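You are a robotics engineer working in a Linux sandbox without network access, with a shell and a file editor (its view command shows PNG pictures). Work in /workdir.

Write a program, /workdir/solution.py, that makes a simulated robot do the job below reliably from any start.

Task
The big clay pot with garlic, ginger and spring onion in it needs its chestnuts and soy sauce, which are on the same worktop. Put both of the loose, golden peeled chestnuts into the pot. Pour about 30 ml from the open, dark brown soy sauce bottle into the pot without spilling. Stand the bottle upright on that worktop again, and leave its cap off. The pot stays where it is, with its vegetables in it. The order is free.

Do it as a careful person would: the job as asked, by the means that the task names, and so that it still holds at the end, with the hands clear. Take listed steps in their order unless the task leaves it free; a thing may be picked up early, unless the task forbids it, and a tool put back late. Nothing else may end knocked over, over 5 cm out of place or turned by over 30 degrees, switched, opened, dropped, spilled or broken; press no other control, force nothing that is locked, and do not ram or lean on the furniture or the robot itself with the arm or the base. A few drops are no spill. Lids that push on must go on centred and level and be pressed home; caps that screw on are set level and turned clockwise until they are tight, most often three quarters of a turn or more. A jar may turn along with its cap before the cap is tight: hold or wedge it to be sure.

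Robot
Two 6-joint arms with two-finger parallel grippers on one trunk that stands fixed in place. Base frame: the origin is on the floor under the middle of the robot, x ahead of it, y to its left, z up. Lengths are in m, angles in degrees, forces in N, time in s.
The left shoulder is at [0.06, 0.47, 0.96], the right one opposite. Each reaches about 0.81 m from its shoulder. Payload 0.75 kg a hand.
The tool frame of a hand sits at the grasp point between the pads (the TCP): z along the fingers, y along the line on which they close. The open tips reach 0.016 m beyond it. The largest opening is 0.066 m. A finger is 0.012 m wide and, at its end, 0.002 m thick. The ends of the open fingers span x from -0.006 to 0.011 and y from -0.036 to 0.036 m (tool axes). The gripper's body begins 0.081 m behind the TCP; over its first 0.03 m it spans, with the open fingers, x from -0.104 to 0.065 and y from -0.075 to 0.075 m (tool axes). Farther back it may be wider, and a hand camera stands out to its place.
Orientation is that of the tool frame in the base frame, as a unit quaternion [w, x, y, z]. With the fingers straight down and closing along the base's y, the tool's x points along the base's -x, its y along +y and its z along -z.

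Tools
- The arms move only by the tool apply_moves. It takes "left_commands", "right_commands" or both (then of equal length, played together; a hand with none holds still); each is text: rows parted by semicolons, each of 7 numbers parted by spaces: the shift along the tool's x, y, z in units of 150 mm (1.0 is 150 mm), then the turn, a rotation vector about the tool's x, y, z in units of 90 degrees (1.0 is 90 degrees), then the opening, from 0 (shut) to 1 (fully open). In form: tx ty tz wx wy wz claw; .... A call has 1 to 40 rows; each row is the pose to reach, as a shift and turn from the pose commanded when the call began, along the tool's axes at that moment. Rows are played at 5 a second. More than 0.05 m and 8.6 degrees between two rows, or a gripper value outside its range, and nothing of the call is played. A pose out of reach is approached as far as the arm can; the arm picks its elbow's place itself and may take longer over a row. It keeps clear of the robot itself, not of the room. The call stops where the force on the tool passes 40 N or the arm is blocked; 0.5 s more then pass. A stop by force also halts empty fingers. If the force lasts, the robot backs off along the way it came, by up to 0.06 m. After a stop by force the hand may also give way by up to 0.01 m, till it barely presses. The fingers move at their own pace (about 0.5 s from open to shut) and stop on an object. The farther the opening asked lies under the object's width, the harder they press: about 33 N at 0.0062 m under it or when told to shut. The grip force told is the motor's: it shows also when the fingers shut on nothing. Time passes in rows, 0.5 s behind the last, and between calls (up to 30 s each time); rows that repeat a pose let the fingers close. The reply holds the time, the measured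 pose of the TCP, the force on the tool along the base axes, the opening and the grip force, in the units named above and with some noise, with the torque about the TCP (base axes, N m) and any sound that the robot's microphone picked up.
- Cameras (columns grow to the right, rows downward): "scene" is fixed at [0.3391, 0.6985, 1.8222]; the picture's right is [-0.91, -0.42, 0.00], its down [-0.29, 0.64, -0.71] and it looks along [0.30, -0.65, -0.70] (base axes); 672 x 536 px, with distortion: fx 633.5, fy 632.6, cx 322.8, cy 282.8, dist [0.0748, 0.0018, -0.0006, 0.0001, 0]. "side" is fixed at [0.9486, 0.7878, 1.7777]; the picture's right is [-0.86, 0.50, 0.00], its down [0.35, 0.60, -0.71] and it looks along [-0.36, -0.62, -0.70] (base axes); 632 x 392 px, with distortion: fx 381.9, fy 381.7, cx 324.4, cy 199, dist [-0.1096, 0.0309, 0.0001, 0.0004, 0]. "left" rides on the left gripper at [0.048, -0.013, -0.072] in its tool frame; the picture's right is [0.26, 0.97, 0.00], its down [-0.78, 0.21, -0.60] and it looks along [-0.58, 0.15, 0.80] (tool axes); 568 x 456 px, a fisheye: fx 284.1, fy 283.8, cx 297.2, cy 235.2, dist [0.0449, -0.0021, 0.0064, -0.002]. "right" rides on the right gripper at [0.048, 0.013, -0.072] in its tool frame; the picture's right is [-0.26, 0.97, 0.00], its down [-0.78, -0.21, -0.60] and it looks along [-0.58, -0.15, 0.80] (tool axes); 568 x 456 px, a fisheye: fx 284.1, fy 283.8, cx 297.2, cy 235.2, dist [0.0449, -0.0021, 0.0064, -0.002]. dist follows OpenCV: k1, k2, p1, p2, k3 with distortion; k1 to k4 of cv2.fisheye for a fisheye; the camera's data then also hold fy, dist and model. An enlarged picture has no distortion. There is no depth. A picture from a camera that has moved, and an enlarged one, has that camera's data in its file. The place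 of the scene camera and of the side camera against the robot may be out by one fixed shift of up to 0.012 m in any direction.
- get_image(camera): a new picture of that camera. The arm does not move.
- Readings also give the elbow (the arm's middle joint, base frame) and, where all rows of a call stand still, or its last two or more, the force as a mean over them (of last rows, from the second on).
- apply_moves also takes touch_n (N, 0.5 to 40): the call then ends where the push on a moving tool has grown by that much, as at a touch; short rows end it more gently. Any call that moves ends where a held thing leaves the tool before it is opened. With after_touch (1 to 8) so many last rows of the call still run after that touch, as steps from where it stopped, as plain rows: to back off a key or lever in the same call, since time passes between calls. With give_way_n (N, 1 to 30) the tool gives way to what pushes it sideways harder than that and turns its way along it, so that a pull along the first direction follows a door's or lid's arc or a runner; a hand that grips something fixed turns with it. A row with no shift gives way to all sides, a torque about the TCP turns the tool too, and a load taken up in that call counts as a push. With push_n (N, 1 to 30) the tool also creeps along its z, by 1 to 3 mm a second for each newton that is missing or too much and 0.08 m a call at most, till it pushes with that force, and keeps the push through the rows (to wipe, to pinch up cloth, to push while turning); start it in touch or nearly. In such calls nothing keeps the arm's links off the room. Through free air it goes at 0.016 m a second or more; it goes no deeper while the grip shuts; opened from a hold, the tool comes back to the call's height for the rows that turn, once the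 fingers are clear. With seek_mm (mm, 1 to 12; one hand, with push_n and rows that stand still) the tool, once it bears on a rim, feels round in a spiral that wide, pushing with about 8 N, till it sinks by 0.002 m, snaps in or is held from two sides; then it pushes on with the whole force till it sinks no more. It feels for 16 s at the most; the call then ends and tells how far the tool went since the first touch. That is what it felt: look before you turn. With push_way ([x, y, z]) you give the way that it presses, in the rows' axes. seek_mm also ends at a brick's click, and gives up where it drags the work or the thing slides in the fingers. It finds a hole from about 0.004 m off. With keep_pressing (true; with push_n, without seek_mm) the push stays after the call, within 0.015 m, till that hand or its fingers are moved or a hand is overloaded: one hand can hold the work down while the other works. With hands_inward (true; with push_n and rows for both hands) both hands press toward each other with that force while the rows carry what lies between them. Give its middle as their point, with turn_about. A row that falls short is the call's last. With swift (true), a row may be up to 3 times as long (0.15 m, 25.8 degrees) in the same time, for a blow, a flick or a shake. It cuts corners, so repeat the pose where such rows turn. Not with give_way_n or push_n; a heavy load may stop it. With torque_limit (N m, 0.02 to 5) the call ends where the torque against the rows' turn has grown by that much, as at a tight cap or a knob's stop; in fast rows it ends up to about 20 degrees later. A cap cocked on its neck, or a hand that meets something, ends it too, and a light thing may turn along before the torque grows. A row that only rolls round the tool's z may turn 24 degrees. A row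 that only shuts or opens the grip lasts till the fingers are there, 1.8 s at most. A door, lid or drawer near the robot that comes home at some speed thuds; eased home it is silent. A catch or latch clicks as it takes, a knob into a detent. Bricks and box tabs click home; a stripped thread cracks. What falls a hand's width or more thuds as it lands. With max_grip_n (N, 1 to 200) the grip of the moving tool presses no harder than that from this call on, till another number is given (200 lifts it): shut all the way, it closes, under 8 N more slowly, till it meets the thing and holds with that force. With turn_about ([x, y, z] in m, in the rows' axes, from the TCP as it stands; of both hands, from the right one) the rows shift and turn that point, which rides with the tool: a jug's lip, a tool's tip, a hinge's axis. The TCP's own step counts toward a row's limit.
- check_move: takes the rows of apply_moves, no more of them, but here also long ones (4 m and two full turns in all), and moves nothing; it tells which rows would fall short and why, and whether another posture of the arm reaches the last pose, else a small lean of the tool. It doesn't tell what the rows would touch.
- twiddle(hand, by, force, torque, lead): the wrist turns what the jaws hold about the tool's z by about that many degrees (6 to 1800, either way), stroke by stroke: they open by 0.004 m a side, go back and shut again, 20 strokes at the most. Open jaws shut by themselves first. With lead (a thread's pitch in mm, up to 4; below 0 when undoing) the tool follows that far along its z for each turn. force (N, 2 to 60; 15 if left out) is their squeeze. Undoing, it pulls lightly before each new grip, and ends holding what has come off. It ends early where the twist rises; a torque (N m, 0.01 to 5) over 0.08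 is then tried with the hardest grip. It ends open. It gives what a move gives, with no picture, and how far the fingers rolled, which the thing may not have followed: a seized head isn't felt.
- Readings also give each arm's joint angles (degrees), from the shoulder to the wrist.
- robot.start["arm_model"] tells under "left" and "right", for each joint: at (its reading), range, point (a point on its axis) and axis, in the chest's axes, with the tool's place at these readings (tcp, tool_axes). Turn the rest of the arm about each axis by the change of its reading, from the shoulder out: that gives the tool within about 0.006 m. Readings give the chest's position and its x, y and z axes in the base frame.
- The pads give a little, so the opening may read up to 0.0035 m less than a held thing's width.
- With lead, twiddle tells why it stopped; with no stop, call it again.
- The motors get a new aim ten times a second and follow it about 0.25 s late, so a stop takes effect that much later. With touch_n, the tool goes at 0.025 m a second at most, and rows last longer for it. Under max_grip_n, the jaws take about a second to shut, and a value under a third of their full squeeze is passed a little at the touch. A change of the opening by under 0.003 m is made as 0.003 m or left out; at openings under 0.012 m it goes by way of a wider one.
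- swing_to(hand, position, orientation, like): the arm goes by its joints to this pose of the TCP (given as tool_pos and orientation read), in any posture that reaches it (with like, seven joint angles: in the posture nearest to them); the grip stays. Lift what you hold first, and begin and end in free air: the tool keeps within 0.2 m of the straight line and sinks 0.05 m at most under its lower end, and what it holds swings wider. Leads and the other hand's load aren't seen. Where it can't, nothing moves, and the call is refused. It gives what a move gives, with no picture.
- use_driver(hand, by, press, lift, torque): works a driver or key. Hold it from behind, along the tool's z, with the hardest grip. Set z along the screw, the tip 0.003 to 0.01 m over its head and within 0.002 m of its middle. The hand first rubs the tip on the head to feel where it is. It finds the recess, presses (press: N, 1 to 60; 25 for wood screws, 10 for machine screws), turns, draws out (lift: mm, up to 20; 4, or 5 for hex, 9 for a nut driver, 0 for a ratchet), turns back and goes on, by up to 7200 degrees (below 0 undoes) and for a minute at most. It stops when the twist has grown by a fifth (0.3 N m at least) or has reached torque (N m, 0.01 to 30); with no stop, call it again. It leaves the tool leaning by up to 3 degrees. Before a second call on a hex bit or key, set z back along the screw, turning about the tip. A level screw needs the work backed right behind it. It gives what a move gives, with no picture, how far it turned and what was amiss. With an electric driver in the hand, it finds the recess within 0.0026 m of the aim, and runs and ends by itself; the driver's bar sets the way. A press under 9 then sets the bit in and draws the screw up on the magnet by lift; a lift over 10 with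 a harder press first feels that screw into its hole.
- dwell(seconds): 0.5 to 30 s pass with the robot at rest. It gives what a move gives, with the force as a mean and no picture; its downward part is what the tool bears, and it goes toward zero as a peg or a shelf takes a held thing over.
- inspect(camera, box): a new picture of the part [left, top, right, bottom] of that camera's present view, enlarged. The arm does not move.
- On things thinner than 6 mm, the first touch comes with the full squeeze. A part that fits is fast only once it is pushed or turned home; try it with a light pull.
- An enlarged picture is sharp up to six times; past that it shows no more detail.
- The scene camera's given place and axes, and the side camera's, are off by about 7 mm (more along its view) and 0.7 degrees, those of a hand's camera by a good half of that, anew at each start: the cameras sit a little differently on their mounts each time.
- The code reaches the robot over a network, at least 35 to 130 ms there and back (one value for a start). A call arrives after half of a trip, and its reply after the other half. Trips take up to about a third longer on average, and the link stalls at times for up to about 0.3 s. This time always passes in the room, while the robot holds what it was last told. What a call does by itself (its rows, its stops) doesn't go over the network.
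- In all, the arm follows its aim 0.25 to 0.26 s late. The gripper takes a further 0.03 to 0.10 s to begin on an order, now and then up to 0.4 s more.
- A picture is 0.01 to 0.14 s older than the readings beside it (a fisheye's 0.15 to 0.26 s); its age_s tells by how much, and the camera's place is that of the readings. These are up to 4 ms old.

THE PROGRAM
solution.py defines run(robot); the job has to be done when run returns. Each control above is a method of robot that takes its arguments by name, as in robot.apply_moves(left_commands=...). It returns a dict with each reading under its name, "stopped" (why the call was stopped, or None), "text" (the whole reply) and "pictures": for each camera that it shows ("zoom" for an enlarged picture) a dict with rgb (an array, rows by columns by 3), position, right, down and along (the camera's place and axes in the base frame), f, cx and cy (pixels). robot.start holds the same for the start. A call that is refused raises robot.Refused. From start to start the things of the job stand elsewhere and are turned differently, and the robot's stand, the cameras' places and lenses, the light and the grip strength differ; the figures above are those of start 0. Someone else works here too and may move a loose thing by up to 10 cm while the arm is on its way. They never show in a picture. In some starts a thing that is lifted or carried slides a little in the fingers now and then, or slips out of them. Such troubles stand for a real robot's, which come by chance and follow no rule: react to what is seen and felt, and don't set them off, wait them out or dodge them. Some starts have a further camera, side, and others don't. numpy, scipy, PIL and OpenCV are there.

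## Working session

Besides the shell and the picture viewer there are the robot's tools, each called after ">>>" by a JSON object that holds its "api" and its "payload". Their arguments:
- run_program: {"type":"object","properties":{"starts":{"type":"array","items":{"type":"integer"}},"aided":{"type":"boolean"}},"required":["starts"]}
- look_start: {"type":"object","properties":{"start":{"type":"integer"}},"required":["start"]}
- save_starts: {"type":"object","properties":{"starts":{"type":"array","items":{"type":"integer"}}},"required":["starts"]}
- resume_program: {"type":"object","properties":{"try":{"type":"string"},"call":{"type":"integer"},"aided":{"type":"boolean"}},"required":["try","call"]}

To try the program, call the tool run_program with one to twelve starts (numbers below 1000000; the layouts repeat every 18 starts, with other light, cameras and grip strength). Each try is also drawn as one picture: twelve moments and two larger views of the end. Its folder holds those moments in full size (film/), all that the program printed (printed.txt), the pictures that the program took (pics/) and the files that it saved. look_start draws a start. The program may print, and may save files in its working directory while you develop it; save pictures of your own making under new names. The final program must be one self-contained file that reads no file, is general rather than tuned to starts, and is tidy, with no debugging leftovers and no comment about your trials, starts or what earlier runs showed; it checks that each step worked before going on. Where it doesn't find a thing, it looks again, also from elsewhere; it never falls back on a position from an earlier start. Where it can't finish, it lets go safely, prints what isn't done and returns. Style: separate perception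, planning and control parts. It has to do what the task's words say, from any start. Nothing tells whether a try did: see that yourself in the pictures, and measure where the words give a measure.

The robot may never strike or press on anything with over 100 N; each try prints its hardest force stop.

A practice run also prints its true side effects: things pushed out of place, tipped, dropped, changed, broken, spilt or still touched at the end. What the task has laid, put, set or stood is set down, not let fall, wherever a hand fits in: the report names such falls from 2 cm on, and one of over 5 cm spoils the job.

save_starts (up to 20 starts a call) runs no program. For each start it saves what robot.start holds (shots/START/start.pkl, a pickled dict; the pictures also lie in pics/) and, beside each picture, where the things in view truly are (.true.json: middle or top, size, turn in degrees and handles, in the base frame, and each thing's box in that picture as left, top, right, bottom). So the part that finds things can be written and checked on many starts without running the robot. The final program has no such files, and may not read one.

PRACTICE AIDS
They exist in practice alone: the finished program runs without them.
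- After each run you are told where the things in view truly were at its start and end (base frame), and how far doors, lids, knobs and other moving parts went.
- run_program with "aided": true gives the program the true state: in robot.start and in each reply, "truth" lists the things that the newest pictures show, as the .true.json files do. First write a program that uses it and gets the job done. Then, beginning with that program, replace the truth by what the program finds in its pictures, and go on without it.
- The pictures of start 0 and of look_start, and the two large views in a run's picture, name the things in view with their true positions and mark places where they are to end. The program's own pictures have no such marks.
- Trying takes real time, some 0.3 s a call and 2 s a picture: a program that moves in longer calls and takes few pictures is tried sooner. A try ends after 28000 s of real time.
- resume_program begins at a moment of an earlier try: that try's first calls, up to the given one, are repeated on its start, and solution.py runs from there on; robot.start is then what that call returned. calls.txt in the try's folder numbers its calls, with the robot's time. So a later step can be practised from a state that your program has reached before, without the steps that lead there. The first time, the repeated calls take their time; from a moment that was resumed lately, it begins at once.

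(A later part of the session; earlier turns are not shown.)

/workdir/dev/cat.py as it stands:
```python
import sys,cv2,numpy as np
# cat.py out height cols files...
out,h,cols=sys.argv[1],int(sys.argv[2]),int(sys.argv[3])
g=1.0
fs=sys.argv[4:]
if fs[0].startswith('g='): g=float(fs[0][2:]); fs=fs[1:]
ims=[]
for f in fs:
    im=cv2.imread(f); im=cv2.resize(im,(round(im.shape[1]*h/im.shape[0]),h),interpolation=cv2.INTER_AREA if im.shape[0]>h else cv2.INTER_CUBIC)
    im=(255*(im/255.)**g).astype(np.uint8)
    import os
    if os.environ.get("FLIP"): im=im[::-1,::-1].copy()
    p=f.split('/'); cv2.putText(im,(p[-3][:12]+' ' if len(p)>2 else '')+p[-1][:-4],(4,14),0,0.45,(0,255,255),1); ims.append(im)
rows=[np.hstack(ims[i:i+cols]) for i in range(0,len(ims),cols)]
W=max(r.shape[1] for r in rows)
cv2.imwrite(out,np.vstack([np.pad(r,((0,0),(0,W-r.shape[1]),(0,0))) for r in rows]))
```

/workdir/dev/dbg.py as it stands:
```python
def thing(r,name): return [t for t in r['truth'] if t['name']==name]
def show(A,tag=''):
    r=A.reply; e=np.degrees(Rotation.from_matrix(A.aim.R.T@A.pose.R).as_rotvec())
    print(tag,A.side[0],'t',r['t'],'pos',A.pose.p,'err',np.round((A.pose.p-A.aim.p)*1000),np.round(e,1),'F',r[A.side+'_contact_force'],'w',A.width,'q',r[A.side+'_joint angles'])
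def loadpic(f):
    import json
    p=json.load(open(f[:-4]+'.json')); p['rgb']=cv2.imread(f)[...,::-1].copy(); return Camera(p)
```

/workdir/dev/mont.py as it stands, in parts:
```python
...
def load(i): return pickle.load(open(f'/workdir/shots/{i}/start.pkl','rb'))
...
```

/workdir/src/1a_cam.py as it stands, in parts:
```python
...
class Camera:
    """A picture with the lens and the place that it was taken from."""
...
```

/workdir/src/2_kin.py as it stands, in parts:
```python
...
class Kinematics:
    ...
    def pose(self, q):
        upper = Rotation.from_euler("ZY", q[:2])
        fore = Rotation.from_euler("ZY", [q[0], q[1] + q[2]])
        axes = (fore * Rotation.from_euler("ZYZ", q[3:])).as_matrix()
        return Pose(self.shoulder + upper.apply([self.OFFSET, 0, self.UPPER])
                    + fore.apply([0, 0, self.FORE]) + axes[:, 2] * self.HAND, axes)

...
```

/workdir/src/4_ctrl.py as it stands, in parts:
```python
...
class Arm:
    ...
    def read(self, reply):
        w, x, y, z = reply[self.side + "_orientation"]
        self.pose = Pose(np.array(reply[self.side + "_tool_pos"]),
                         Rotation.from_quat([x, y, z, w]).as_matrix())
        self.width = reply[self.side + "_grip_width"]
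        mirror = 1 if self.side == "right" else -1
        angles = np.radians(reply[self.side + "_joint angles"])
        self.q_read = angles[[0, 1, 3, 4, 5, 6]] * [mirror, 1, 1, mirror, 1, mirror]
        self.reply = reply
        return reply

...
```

>>> {"api": "run_program", "payload": {"starts": [0,1,2,3,5,8], "aided": true}}

```text
start 0: the program crashed; ended at 3 s after 2 calls; force stops 0; side effects: none; picture: runs/009_start0/film.png
truly, at the start (base frame, m): peeled chestnut middle [0.569, 0.232, 0.921], turned 56.0 degrees; clay pot middle [0.62, -0.08, 0.965], turned 180.0 degrees; peeled chestnut middle [0.637, 0.15, 0.921], turned 43.0 degrees; soy sauce bottle middle [0.661, -0.32, 1.004], turned -67.0 degrees; sink unit worktop top [0.808, -0.067, 0.91], turned -90.0 degrees; front left burner knob middle [0.413, -0.504, 0.866], turned to 0.0 degrees (shut 0.0, open 270.0); rear left burner knob middle [0.413, -0.621, 0.866], turned to 0.0 degrees (shut 0.0, open 270.0); medium burner cap middle [0.598, -0.528, 0.918], turned -180.0 degrees; oven dial middle [0.413, -0.758, 0.866], turned to 0.0 degrees (shut 0.0, open 270.0)
truly, at the end (base frame, m): peeled chestnut middle [0.569, 0.232, 0.921], turned 56.0 degrees; clay pot middle [0.62, -0.08, 0.965], turned 180.0 degrees; peeled chestnut middle [0.637, 0.15, 0.921], turned 43.0 degrees; soy sauce bottle middle [0.661, -0.32, 1.004], turned -67.0 degrees; sink unit worktop top [0.808, -0.067, 0.91], turned -90.0 degrees; ginger slice middle [0.629, -0.151, 0.925], turned 178.0 degrees; spring onion piece middle [0.557, -0.083, 0.926], turned -113.0 degrees; medium burner cap middle [0.598, -0.528, 0.918], turned -180.0 degrees; spring onion piece middle [0.568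, -0.072, 0.927], turned -107.0 degrees; garlic clove middle [0.666, -0.154, 0.932], turned 146.0 degrees; front left burner knob middle [0.413, -0.504, 0.866], turned to 0.0 degrees (shut 0.0, open 270.0); spring onion piece middle [0.608, -0.099, 0.925], turned 13.0 degrees
truly, parts that move: front left burner knob turns from 0 (shut) to 270 (open) degrees: 0 at the start, 0 to 0 on the way, 0 at the end; rear left burner knob turns from 0 (shut) to 270 (open) degrees: 0 at the start, 0 to 0 on the way, 0 at the end; oven dial turns from 0 (shut) to 270 (open) degrees: 0 at the start, 0 to 0 on the way, 0 at the end
survey r t 2.4 pos [ 0.4295 -0.3201  1.2688] err [-1.  0. -1.] [0.2 0.5 0. ] F [-13.0, -6.3, -16.9] w 0.0 q [22.2, 0.7, 0.0, 51.7, -0.3, 98.2, 0.1]
Traceback (most recent call last):
  File "solution.py", line 340, in run
    R.move(R.kin.in_plane(R.kin.shoulder+heading(22)*.40+UP*.31,60)); show(R,'survey'); keep('rsurvey',R,R.look())
                                                                                                         ~~~~~~^^
  File "solution.py", line 319, in look
    return self.view(self.robot.get_image(camera=self.side), self.side)
           ~~~~~~~~~^^^^^^^^^^^^^^^^^^^^^^^^^^^^^^^^^^^^^^^^^^^^^^^^^^^
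  File "solution.py", line 314, in view
    camera = Camera(self.read(reply)["pictures"][name])
                    ~~~~~~~~~^^^^^^^
  File "solution.py", line 255, in read
    w, x, y, z = reply[self.side + "_orientation"]
                 ~~~~~^^^^^^^^^^^^^^^^^^^^^^^^^^^^
KeyError: 'right_orientation'

start 1: the program crashed; ended at 3 s after 2 calls; force stops 0; side effects: none; picture: runs/009_start1/film.png
truly, at the start (base frame, m): peeled chestnut middle [0.634, 0.285, 0.921], turned 86.0 degrees; clay pot middle [0.629, 0.032, 0.965], turned 170.0 degrees; peeled chestnut middle [0.571, 0.323, 0.921], turned -150.0 degrees; soy sauce bottle middle [0.533, -0.24, 1.004], turned 81.0 degrees; sink unit worktop top [0.808, 0.033, 0.91], turned -90.0 degrees; rear left burner knob middle [0.413, -0.521, 0.866], turned to 0.0 degrees (shut 0.0, open 270.0); front left burner knob middle [0.413, -0.404, 0.866], turned to 0.0 degrees (shut 0.0, open 270.0); oven dial middle [0.413, -0.658, 0.866], turned to 0.0 degrees (shut 0.0, open 270.0); medium burner cap middle [0.598, -0.428, 0.918], turned -180.0 degrees
truly, at the end (base frame, m): peeled chestnut middle [0.634, 0.285, 0.921], turned 86.0 degrees; clay pot middle [0.629, 0.032, 0.965], turned 170.0 degrees; peeled chestnut middle [0.571, 0.323, 0.921], turned -150.0 degrees; soy sauce bottle middle [0.533, -0.24, 1.004], turned 81.0 degrees; sink unit worktop top [0.808, 0.033, 0.91], turned -90.0 degrees; medium burner cap middle [0.598, -0.428, 0.918], turned -180.0 degrees; front left burner knob middle [0.413, -0.404, 0.866], turned to 0.0 degrees (shut 0.0, open 270.0); left burner grate middle [0.703, -0.416, 0.926], turned 180.0 degrees
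truly, parts that move: rear left burner knob turns from 0 (shut) to 270 (open) degrees: 0 at the start, 0 to 0 on the way, 0 at the end; front left burner knob turns from 0 (shut) to 270 (open) degrees: 0 at the start, 0 to 0 on the way, 0 at the end; oven dial turns from 0 (shut) to 270 (open) degrees: 0 at the start, 0 to 0 on the way, 0 at the end
survey r t 2.4 pos [ 0.4278 -0.3198  1.2685] err [-3.  1. -2.] [0.3 0.7 0.1] F [-12.7, -5.9, -15.8] w 0.0 q [22.5, 0.4, 0.0, 52.0, -0.6, 98.3, 0.4]
Traceback (most recent call last):
  File "solution.py", line 340, in run
    R.move(R.kin.in_plane(R.kin.shoulder+heading(22)*.40+UP*.31,60)); show(R,'survey'); keep('rsurvey',R,R.look())
                                                                                                         ~~~~~~^^
  File "solution.py", line 319, in look
    return self.view(self.robot.get_image(camera=self.side), self.side)
           ~~~~~~~~~^^^^^^^^^^^^^^^^^^^^^^^^^^^^^^^^^^^^^^^^^^^^^^^^^^^
  File "solution.py", line 314, in view
    camera = Camera(self.read(reply)["pictures"][name])
                    ~~~~~~~~~^^^^^^^
  File "solution.py", line 255, in read
    w, x, y, z = reply[self.side + "_orientation"]
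                 ~~~~~^^^^^^^^^^^^^^^^^^^^^^^^^^^^
KeyError: 'right_orientation'

start 2: the program crashed; ended at 3 s after 2 calls; force stops 0; side effects: none; picture: runs/009_start2/film.png
truly, at the start (base frame, m): peeled chestnut middle [0.613, 0.232, 0.921], turned 166.0 degrees; clay pot middle [0.636, -0.081, 0.965], turned -6.0 degrees; peeled chestnut middle [0.611, 0.18, 0.921], turned 98.0 degrees; soy sauce bottle middle [0.617, -0.33, 1.004], turned -175.0 degrees; sink unit worktop top [0.808, -0.067, 0.91], turned -90.0 degrees; front left burner knob middle [0.413, -0.504, 0.866], turned to 0.0 degrees (shut 0.0, open 270.0); rear left burner knob middle [0.413, -0.621, 0.866], turned to 0.0 degrees (shut 0.0, open 270.0); medium burner cap middle [0.598, -0.528, 0.918], turned -180.0 degrees; oven dial middle [0.413, -0.758, 0.866], turned to 0.0 degrees (shut 0.0, open 270.0)
truly, at the end (base frame, m): peeled chestnut middle [0.613, 0.232, 0.921], turned 166.0 degrees; clay pot middle [0.636, -0.081, 0.965], turned -6.0 degrees; peeled chestnut middle [0.611, 0.18, 0.921], turned 98.0 degrees; soy sauce bottle middle [0.617, -0.33, 1.004], turned -175.0 degrees; sink unit worktop top [0.808, -0.067, 0.91], turned -90.0 degrees; garlic clove middle [0.575, -0.129, 0.931], turned 165.0 degrees; garlic clove middle [0.548, -0.093, 0.934], turned -74.0 degrees; ginger slice middle [0.64, -0.171, 0.935], turned -17.0 degrees; garlic clove middle [0.572, -0.102, 0.929], turned 0.0 degrees; spring onion piece middle [0.641, -0.152, 0.931], turned 179.0 degrees; spring onion piece middle [0.633, -0.14, 0.925], turned 43.0 degrees; spring onion piece middle [0.567, -0.078, 0.93], turned 153.0 degrees; medium burner cap middle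 [0.598, -0.528, 0.918], turned -180.0 degrees; spring onion piece middle [0.626, -0.122, 0.924], turned -134.0 degrees; front left burner knob middle [0.413, -0.504, 0.866], turned to 0.0 degrees (shut 0.0, open 270.0); spring onion piece middle [0.601, -0.085, 0.927], turned -116.0 degrees
truly, parts that move: front left burner knob turns from 0 (shut) to 270 (open) degrees: 0 at the start, 0 to 0 on the way, 0 at the end; rear left burner knob turns from 0 (shut) to 270 (open) degrees: 0 at the start, 0 to 0 on the way, 0 at the end; oven dial turns from 0 (shut) to 270 (open) degrees: 0 at the start, 0 to 0 on the way, 0 at the end
survey r t 2.4 pos [ 0.4276 -0.3221  1.2696] err [-3. -2. -0.] [ 0.3  0.7 -0.1] F [-12.3, -6.3, -15.5] w 0.0 q [22.0, 0.3, 0.0, 51.8, -0.2, 98.5, -0.2]
Traceback (most recent call last):
  File "solution.py", line 340, in run
    R.move(R.kin.in_plane(R.kin.shoulder+heading(22)*.40+UP*.31,60)); show(R,'survey'); keep('rsurvey',R,R.look())
                                                                                                         ~~~~~~^^
  File "solution.py", line 319, in look
    return self.view(self.robot.get_image(camera=self.side), self.side)
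           ~~~~~~~~~^^^^^^^^^^^^^^^^^^^^^^^^^^^^^^^^^^^^^^^^^^^^^^^^^^^
  File "solution.py", line 314, in view
    camera = Camera(self.read(reply)["pictures"][name])
                    ~~~~~~~~~^^^^^^^
  File "solution.py", line 255, in read
    w, x, y, z = reply[self.side + "_orientation"]
                 ~~~~~^^^^^^^^^^^^^^^^^^^^^^^^^^^^
KeyError: 'right_orientation'

start 3: the program crashed; ended at 3 s after 2 calls; force stops 0; side effects: none; picture: runs/009_start3/film.png
truly, at the start (base frame, m): peeled chestnut middle [0.65, 0.319, 0.921], turned -70.0 degrees; clay pot middle [0.632, 0.061, 0.965], turned 174.0 degrees; peeled chestnut middle [0.514, 0.337, 0.921], turned -139.0 degrees; soy sauce bottle middle [0.669, -0.192, 1.004], turned -157.0 degrees; sink unit worktop top [0.808, 0.033, 0.91], turned -90.0 degrees; rear left burner knob middle [0.413, -0.521, 0.866], turned to 0.0 degrees (shut 0.0, open 270.0); front left burner knob middle [0.413, -0.404, 0.866], turned to 0.0 degrees (shut 0.0, open 270.0); oven dial middle [0.413, -0.658, 0.866], turned to 0.0 degrees (shut 0.0, open 270.0); medium burner cap middle [0.598, -0.428, 0.918], turned -180.0 degrees
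truly, at the end (base frame, m): peeled chestnut middle [0.65, 0.319, 0.921], turned -70.0 degrees; clay pot middle [0.632, 0.061, 0.965], turned 174.0 degrees; peeled chestnut middle [0.514, 0.337, 0.921], turned -139.0 degrees; soy sauce bottle middle [0.669, -0.192, 1.004], turned -157.0 degrees; sink unit worktop top [0.808, 0.033, 0.91], turned -90.0 degrees; medium burner cap middle [0.598, -0.428, 0.918], turned -180.0 degrees; front left burner knob middle [0.413, -0.404, 0.866], turned to 0.0 degrees (shut 0.0, open 270.0)
truly, parts that move: rear left burner knob turns from 0 (shut) to 270 (open) degrees: 0 at the start, 0 to 0 on the way, 0 at the end; front left burner knob turns from 0 (shut) to 270 (open) degrees: 0 at the start, 0 to 0 on the way, 0 at the end; oven dial turns from 0 (shut) to 270 (open) degrees: 0 at the start, 0 to 0 on the way, 0 at the end
survey r t 2.4 pos [ 0.428  -0.3209  1.2694] err [-3. -1. -0.] [ 0.1  0.5 -0.2] F [-11.8, -5.8, -15.8] w 0.0 q [22.2, 0.4, 0.0, 51.9, -0.3, 98.3, -0.1]
Traceback (most recent call last):
  File "solution.py", line 340, in run
    R.move(R.kin.in_plane(R.kin.shoulder+heading(22)*.40+UP*.31,60)); show(R,'survey'); keep('rsurvey',R,R.look())
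                                                                                                         ~~~~~~^^
  File "solution.py", line 319, in look
    return self.view(self.robot.get_image(camera=self.side), self.side)
           ~~~~~~~~~^^^^^^^^^^^^^^^^^^^^^^^^^^^^^^^^^^^^^^^^^^^^^^^^^^^
  File "solution.py", line 314, in view
    camera = Camera(self.read(reply)["pictures"][name])
                    ~~~~~~~~~^^^^^^^
  File "solution.py", line 255, in read
    w, x, y, z = reply[self.side + "_orientation"]
                 ~~~~~^^^^^^^^^^^^^^^^^^^^^^^^^^^^
KeyError: 'right_orientation'

start 5: the program crashed; ended at 2 s after 2 calls; force stops 0; side effects: none; picture: runs/009_start5/film.png
truly, at the start (base frame, m): peeled chestnut middle [0.535, 0.253, 0.921], turned 109.0 degrees; clay pot middle [0.62, 0.02, 0.965], turned 180.0 degrees; peeled chestnut middle [0.553, 0.325, 0.921], turned 29.0 degrees; soy sauce bottle middle [0.683, -0.241, 1.004], turned -110.0 degrees; sink unit worktop top [0.808, 0.033, 0.91], turned -90.0 degrees; rear left burner knob middle [0.413, -0.521, 0.866], turned to 0.0 degrees (shut 0.0, open 270.0); front left burner knob middle [0.413, -0.404, 0.866], turned to 0.0 degrees (shut 0.0, open 270.0); oven dial middle [0.413, -0.658, 0.866], turned to 0.0 degrees (shut 0.0, open 270.0); medium burner cap middle [0.598, -0.428, 0.918], turned -180.0 degrees; spring onion piece middle [0.557, 0.017, 0.926], turned -113.0 degrees; ginger slice middle [0.57, 0.051, 0.924], turned 180.0 degrees; garlic clove middle [0.576, 0.076, 0.926], turned 111.0 degrees; spring onion piece middle [0.568, 0.028, 0.927], turned -107.0 degrees; ginger slice middle [0.607, 0.109, 0.935], turned 169.0 degrees; spring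 onion piece middle [0.585, 0.037, 0.928], turned 61.0 degrees
truly, at the end (base frame, m): peeled chestnut middle [0.535, 0.253, 0.921], turned 109.0 degrees; clay pot middle [0.62, 0.02, 0.965], turned 180.0 degrees; peeled chestnut middle [0.553, 0.325, 0.921], turned 29.0 degrees; soy sauce bottle middle [0.683, -0.241, 1.004], turned -110.0 degrees; sink unit worktop top [0.808, 0.033, 0.91], turned -90.0 degrees; medium burner cap middle [0.598, -0.428, 0.918], turned -180.0 degrees; front left burner knob middle [0.413, -0.404, 0.866], turned to 0.0 degrees (shut 0.0, open 270.0); spring onion piece middle [0.557, 0.017, 0.926], turned -113.0 degrees; ginger slice middle [0.57, 0.051, 0.924], turned 180.0 degrees; garlic clove middle [0.576, 0.076, 0.926], turned 111.0 degrees; spring onion piece middle [0.568, 0.028, 0.927], turned -107.0 degrees; left burner grate middle [0.703, -0.416, 0.926], turned 180.0 degrees; rear left burner knob middle [0.413, -0.521, 0.866], turned to 0.0 degrees (shut 0.0, open 270.0); ginger slice middle [0.607, 0.109, 0.935], turned 169.0 degrees; spring onion piece middle [0.585, 0.037, 0.928], turned 61.0 degrees
truly, parts that move: rear left burner knob turns from 0 (shut) to 270 (open) degrees: 0 at the start, 0 to 0 on the way, 0 at the end; front left burner knob turns from 0 (shut) to 270 (open) degrees: 0 at the start, 0 to 0 on the way, 0 at the end; oven dial turns from 0 (shut) to 270 (open) degrees: 0 at the start, 0 to 0 on the way, 0 at the end
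survey r t 2.4 pos [ 0.4285 -0.3206  1.2687] err [-2. -0. -1.] [ 0.3  0.4 -0. ] F [-12.3, -6.7, -16.5] w 0.0 q [22.3, 0.3, 0.0, 52.2, -0.5, 98.0, 0.2]
Traceback (most recent call last):
  File "solution.py", line 340, in run
    R.move(R.kin.in_plane(R.kin.shoulder+heading(22)*.40+UP*.31,60)); show(R,'survey'); keep('rsurvey',R,R.look())
                                                                                                         ~~~~~~^^
  File "solution.py", line 319, in look
    return self.view(self.robot.get_image(camera=self.side), self.side)
           ~~~~~~~~~^^^^^^^^^^^^^^^^^^^^^^^^^^^^^^^^^^^^^^^^^^^^^^^^^^^
  File "solution.py", line 314, in view
    camera = Camera(self.read(reply)["pictures"][name])
                    ~~~~~~~~~^^^^^^^
  File "solution.py", line 255, in read
    w, x, y, z = reply[self.side + "_orientation"]
                 ~~~~~^^^^^^^^^^^^^^^^^^^^^^^^^^^^
KeyError: 'right_orientation'

start 8: the program crashed; ended at 3 s after 2 calls; force stops 0; side effects: none; picture: runs/009_start8/film.png
truly, at the start (base frame, m): peeled chestnut middle [0.619, 0.352, 0.921], turned 167.0 degrees; clay pot middle [0.62, 0.07, 0.965], turned 180.0 degrees; peeled chestnut middle [0.556, 0.388, 0.921], turned -39.0 degrees; soy sauce bottle middle [0.638, -0.184, 1.004], turned -40.0 degrees; sink unit worktop top [0.808, 0.083, 0.91], turned -90.0 degrees; rear left burner knob middle [0.413, -0.471, 0.866], turned to 0.0 degrees (shut 0.0, open 270.0); front left burner knob middle [0.413, -0.354, 0.866], turned to 0.0 degrees (shut 0.0, open 270.0); oven dial middle [0.413, -0.608, 0.866], turned to 0.0 degrees (shut 0.0, open 270.0); medium burner cap middle [0.598, -0.378, 0.918], turned -180.0 degrees; garlic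 clove middle [0.576, 0.126, 0.926], turned 111.0 degrees; ginger slice middle [0.57, 0.101, 0.924], turned 180.0 degrees; spring onion piece middle [0.557, 0.067, 0.926], turned -113.0 degrees; spring onion piece middle [0.568, 0.078, 0.927], turned -107.0 degrees; rear right burner knob middle [0.413, -0.745, 0.866], turned to 0.0 degrees (shut 0.0, open 270.0); ginger slice middle [0.607, 0.159, 0.935], turned 169.0 degrees; spring onion piece middle [0.585, 0.087, 0.928], turned 61.0 degrees
truly, at the end (base frame, m): peeled chestnut middle [0.619, 0.352, 0.921], turned 167.0 degrees; clay pot middle [0.62, 0.07, 0.965], turned 180.0 degrees; peeled chestnut middle [0.556, 0.388, 0.921], turned -39.0 degrees; soy sauce bottle middle [0.638, -0.184, 1.004], turned -40.0 degrees; sink unit worktop top [0.808, 0.083, 0.91], turned -90.0 degrees; medium burner cap middle [0.598, -0.378, 0.918], turned -180.0 degrees; front left burner knob middle [0.413, -0.354, 0.866], turned to 0.0 degrees (shut 0.0, open 270.0); garlic clove middle [0.576, 0.126, 0.926], turned 111.0 degrees; ginger slice middle [0.57, 0.101, 0.924], turned 180.0 degrees; spring onion piece middle [0.557, 0.067, 0.926], turned -113.0 degrees; spring onion piece middle [0.568, 0.078, 0.927], turned -107.0 degrees; ginger slice middle [0.607, 0.159, 0.935], turned 169.0 degrees; spring onion piece middle [0.585, 0.087, 0.928], turned 61.0 degrees; spring onion piece middle [0.607, 0.14, 0.931], turned 5.0 degrees; rear left burner knob middle [0.413, -0.471, 0.866], turned to 0.0 degrees (shut 0.0, open 270.0); spring onion piece middle [0.616, 0.129, 0.925], turned -131.0 degrees
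truly, parts that move: rear left burner knob turns from 0 (shut) to 270 (open) degrees: 0 at the start, 0 to 0 on the way, 0 at the end; front left burner knob turns from 0 (shut) to 270 (open) degrees: 0 at the start, 0 to 0 on the way, 0 at the end; oven dial turns from 0 (shut) to 270 (open) degrees: 0 at the start, 0 to 0 on the way, 0 at the end; rear right burner knob turns from 0 (shut) to 270 (open) degrees: 0 at the start, 0 to 0 on the way, 0 at the end
survey r t 2.5 pos [ 0.4292 -0.3195  1.2699] err [-2.  1.  0.] [ 0.3  0.5 -0.1] F [-5.8, -4.0, -6.0] w 0.0 q [22.5, 0.9, 0.0, 51.2, -0.6, 98.6, 0.2]
Traceback (most recent call last):
  File "solution.py", line 340, in run
    R.move(R.kin.in_plane(R.kin.shoulder+heading(22)*.40+UP*.31,60)); show(R,'survey'); keep('rsurvey',R,R.look())
                                                                                                         ~~~~~~^^
  File "solution.py", line 319, in look
    return self.view(self.robot.get_image(camera=self.side), self.side)
           ~~~~~~~~~^^^^^^^^^^^^^^^^^^^^^^^^^^^^^^^^^^^^^^^^^^^^^^^^^^^
  File "solution.py", line 314, in view
    camera = Camera(self.read(reply)["pictures"][name])
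                    ~~~~~~~~~^^^^^^^
  File "solution.py", line 255, in read
    w, x, y, z = reply[self.side + "_orientation"]
                 ~~~~~^^^^^^^^^^^^^^^^^^^^^^^^^^^^
KeyError: 'right_orientation'
```

```bash
cd /workdir && python3 - <<'EOF'
import re
p='src/4_ctrl.py'; s=open(p).read()
s=s.replace('camera = Camera(self.read(reply)["pictures"][name])','self.reply = reply\n        camera = Camera(reply["pictures"][name])')
open(p,'w').write(s)
p='dev/dbg.py'; s=open(p).read()
s=s.replace("r=A.reply; e=","r=A.reply\n    if 't' not in r or A.side+'_contact_force' not in r: return print(tag,A.pose.p,A.width)\n    e=")
open(p,'w').write(s)
EOF
cat src/0_geom.py src/1a_cam.py src/2_kin.py src/4_ctrl.py dev/dbg.py dev/x3.py > solution.py; python3 -c "import solution"
```

```text
(no output)
```

>>> {"api": "run_program", "payload": {"starts": [1], "aided": true}}

```text
start 1: the program ran to its end; ended at 23 s after 21 calls; force stops 0; side effects: none; picture: runs/010_start1/film.png
truly, at the start (base frame, m): peeled chestnut middle [0.634, 0.285, 0.921], turned 86.0 degrees; clay pot middle [0.629, 0.032, 0.965], turned 170.0 degrees; peeled chestnut middle [0.571, 0.323, 0.921], turned -150.0 degrees; soy sauce bottle middle [0.533, -0.24, 1.004], turned 81.0 degrees; sink unit worktop top [0.808, 0.033, 0.91], turned -90.0 degrees; rear left burner knob middle [0.413, -0.521, 0.866], turned to 0.0 degrees (shut 0.0, open 270.0); front left burner knob middle [0.413, -0.404, 0.866], turned to 0.0 degrees (shut 0.0, open 270.0); oven dial middle [0.413, -0.658, 0.866], turned to 0.0 degrees (shut 0.0, open 270.0); medium burner cap middle [0.598, -0.428, 0.918], turned -180.0 degrees
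truly, at the end (base frame, m): peeled chestnut middle [0.634, 0.285, 0.921], turned 86.0 degrees; clay pot middle [0.629, 0.032, 0.965], turned 170.0 degrees; peeled chestnut middle [0.571, 0.323, 0.921], turned -150.0 degrees; soy sauce bottle middle [0.533, -0.24, 1.004], turned 81.0 degrees; sink unit worktop top [0.808, 0.033, 0.91], turned -90.0 degrees; garlic clove middle [0.595, 0.094, 0.926], turned 101.0 degrees; ginger slice middle [0.585, 0.071, 0.924], turned 170.0 degrees; spring onion piece middle [0.567, 0.04, 0.926], turned -123.0 degrees; spring onion piece middle [0.579, 0.049, 0.927], turned -117.0 degrees; ginger slice middle [0.631, 0.122, 0.935], turned 159.0 degrees; spring onion piece middle [0.628, 0.103, 0.931], turned -5.0 degrees; spring onion piece middle [0.598, 0.055, 0.928], turned 51.0 degrees; spring onion piece middle [0.635, 0.091, 0.925], turned -141.0 degrees; spring onion piece middle [0.631, 0.075, 0.924], turned 46.0 degrees; spring onion piece middle [0.637, 0.055, 0.928], turned 36.0 degrees; spring onion piece middle [0.642, 0.072, 0.924], turned 42.0 degrees
truly, parts that move: rear left burner knob turns from 0 (shut) to 270 (open) degrees: 0 at the start, 0 to 0 on the way, 0 at the end; front left burner knob turns from 0 (shut) to 270 (open) degrees: 0 at the start, 0 to 0 on the way, 0 at the end; oven dial turns from 0 (shut) to 270 (open) degrees: 0 at the start, 0 to 0 on the way, 0 at the end; rear right burner knob turns from 0 (shut) to 270 (open) degrees: 0 at the start, 0 to 0 on the way, 0 at the end
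survey r t 2.5 pos [ 0.4286 -0.3197  1.269 ] err [-2.  1. -1.] [0.3 0.6 0.1] F [-12.3, -5.7, -15.1] w 0.0 q [22.4, 0.6, 0.0, 51.7, -0.5, 98.3, 0.3]
g1 r t 5.2 pos [ 0.4562 -0.2765  1.1599] err [-1. -1.  3.] [ 0.4 -0.1 -0.3] F [-2.6, -1.1, 1.7] w 0.066 q [26.2, 4.1, 0.0, 68.4, -0.3, 85.8, 0.3]
g2 r t 8.4 pos [ 0.4435 -0.2836  1.0495] err [ 2.  1. -9.] [ 0.4  1.7 -0.2] F [12.1, 5.0, 4.1] w 0.066 q [26.1, -12.2, 0.0, 116.6, -0.9, 30.7, 0.9]
g3 r t 11.8 pos [ 0.4575 -0.2771  0.99  ] err [1. 1. 3.] [-0.1 -0.3 -0.3] F [1.0, 2.6, 7.8] w 0.066 q [25.8, -2.6, 0.0, 140.1, -0.3, -32.7, 0.0]
home r t 15.9 pos [ 0.3035 -0.4675  1.1512] err [ 3.  2. -7.] [ 0.1  0.9 -0.2] F [1.5, 0.6, -7.8] w 0.066 q [0.6, -18.5, 0.0, 91.5, 0.0, 108.4, 0.2]
survey l t 18.8 pos [0.4977 0.3015 1.1183] err [-2.  2. -2.] [-0.5  0.8 -0.2] F [-16.1, 6.4, -9.6] w 0.066 q [21.3, 9.8, 0.0, 68.3, -0.5, 82.7, 0.4]
pot l t 23.4 pos [0.4944 0.1372 1.1313] err [0. 2. 1.] [-0.5  0.2 -0. ] F [4.2, -2.9, 9.0] w 0.03 q [37.7, 20.3, 0.0, 53.4, -0.7, 76.5, 0.3]
```

```bash
cd /workdir && cat > dev/dbg.py <<'EOF'
def log(*a):
    with open('log.txt','a') as f: f.write(' '.join(str(np.round(x,4)) if isinstance(x,(np.ndarray,float,np.floating)) else str(x) for x in a)+'\n')
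def thing(r,name): return [t for t in r.get('truth',[]) if t['name']==name]
def show(A,tag=''):
    r=A.reply
    if A.side+'_contact_force' not in r: return log(tag,A.pose.p,A.width)
    e=np.degrees(Rotation.from_matrix(A.aim.R.T@A.pose.R).as_rotvec())
    log(tag,A.side[0],'t',r['t'],'pos',A.pose.p,'err',np.round((A.pose.p-A.aim.p)*1000),np.round(e,1),'F',r[A.side+'_contact_force'],'w',A.width,'q',r[A.side+'_joint angles'])
def loadpic(f):
    import json
    p=json.load(open(f[:-4]+'.json')); p['rgb']=cv2.imread(f)[...,::-1].copy(); return Camera(p)
EOF
cat src/0_geom.py src/1a_cam.py src/2_kin.py src/4_ctrl.py dev/dbg.py dev/x3.py > solution.py; python3 -c "import solution"; ls runs/010_start1/pics | grep png | tr '\n' ' '; FLIP=1 python3 dev/cat.py dev/v.png 330 5 $(ls runs/010_start1/pics/*.png | grep -v 000_)
```

```text
000_left.png 000_right.png 000_scene.png 000_side.png 002_right.png 006_right.png 007_zoom.png 010_right.png 011_zoom.png 015_right.png 016_zoom.png 020_left.png 022_left.png 024_left.png 
```

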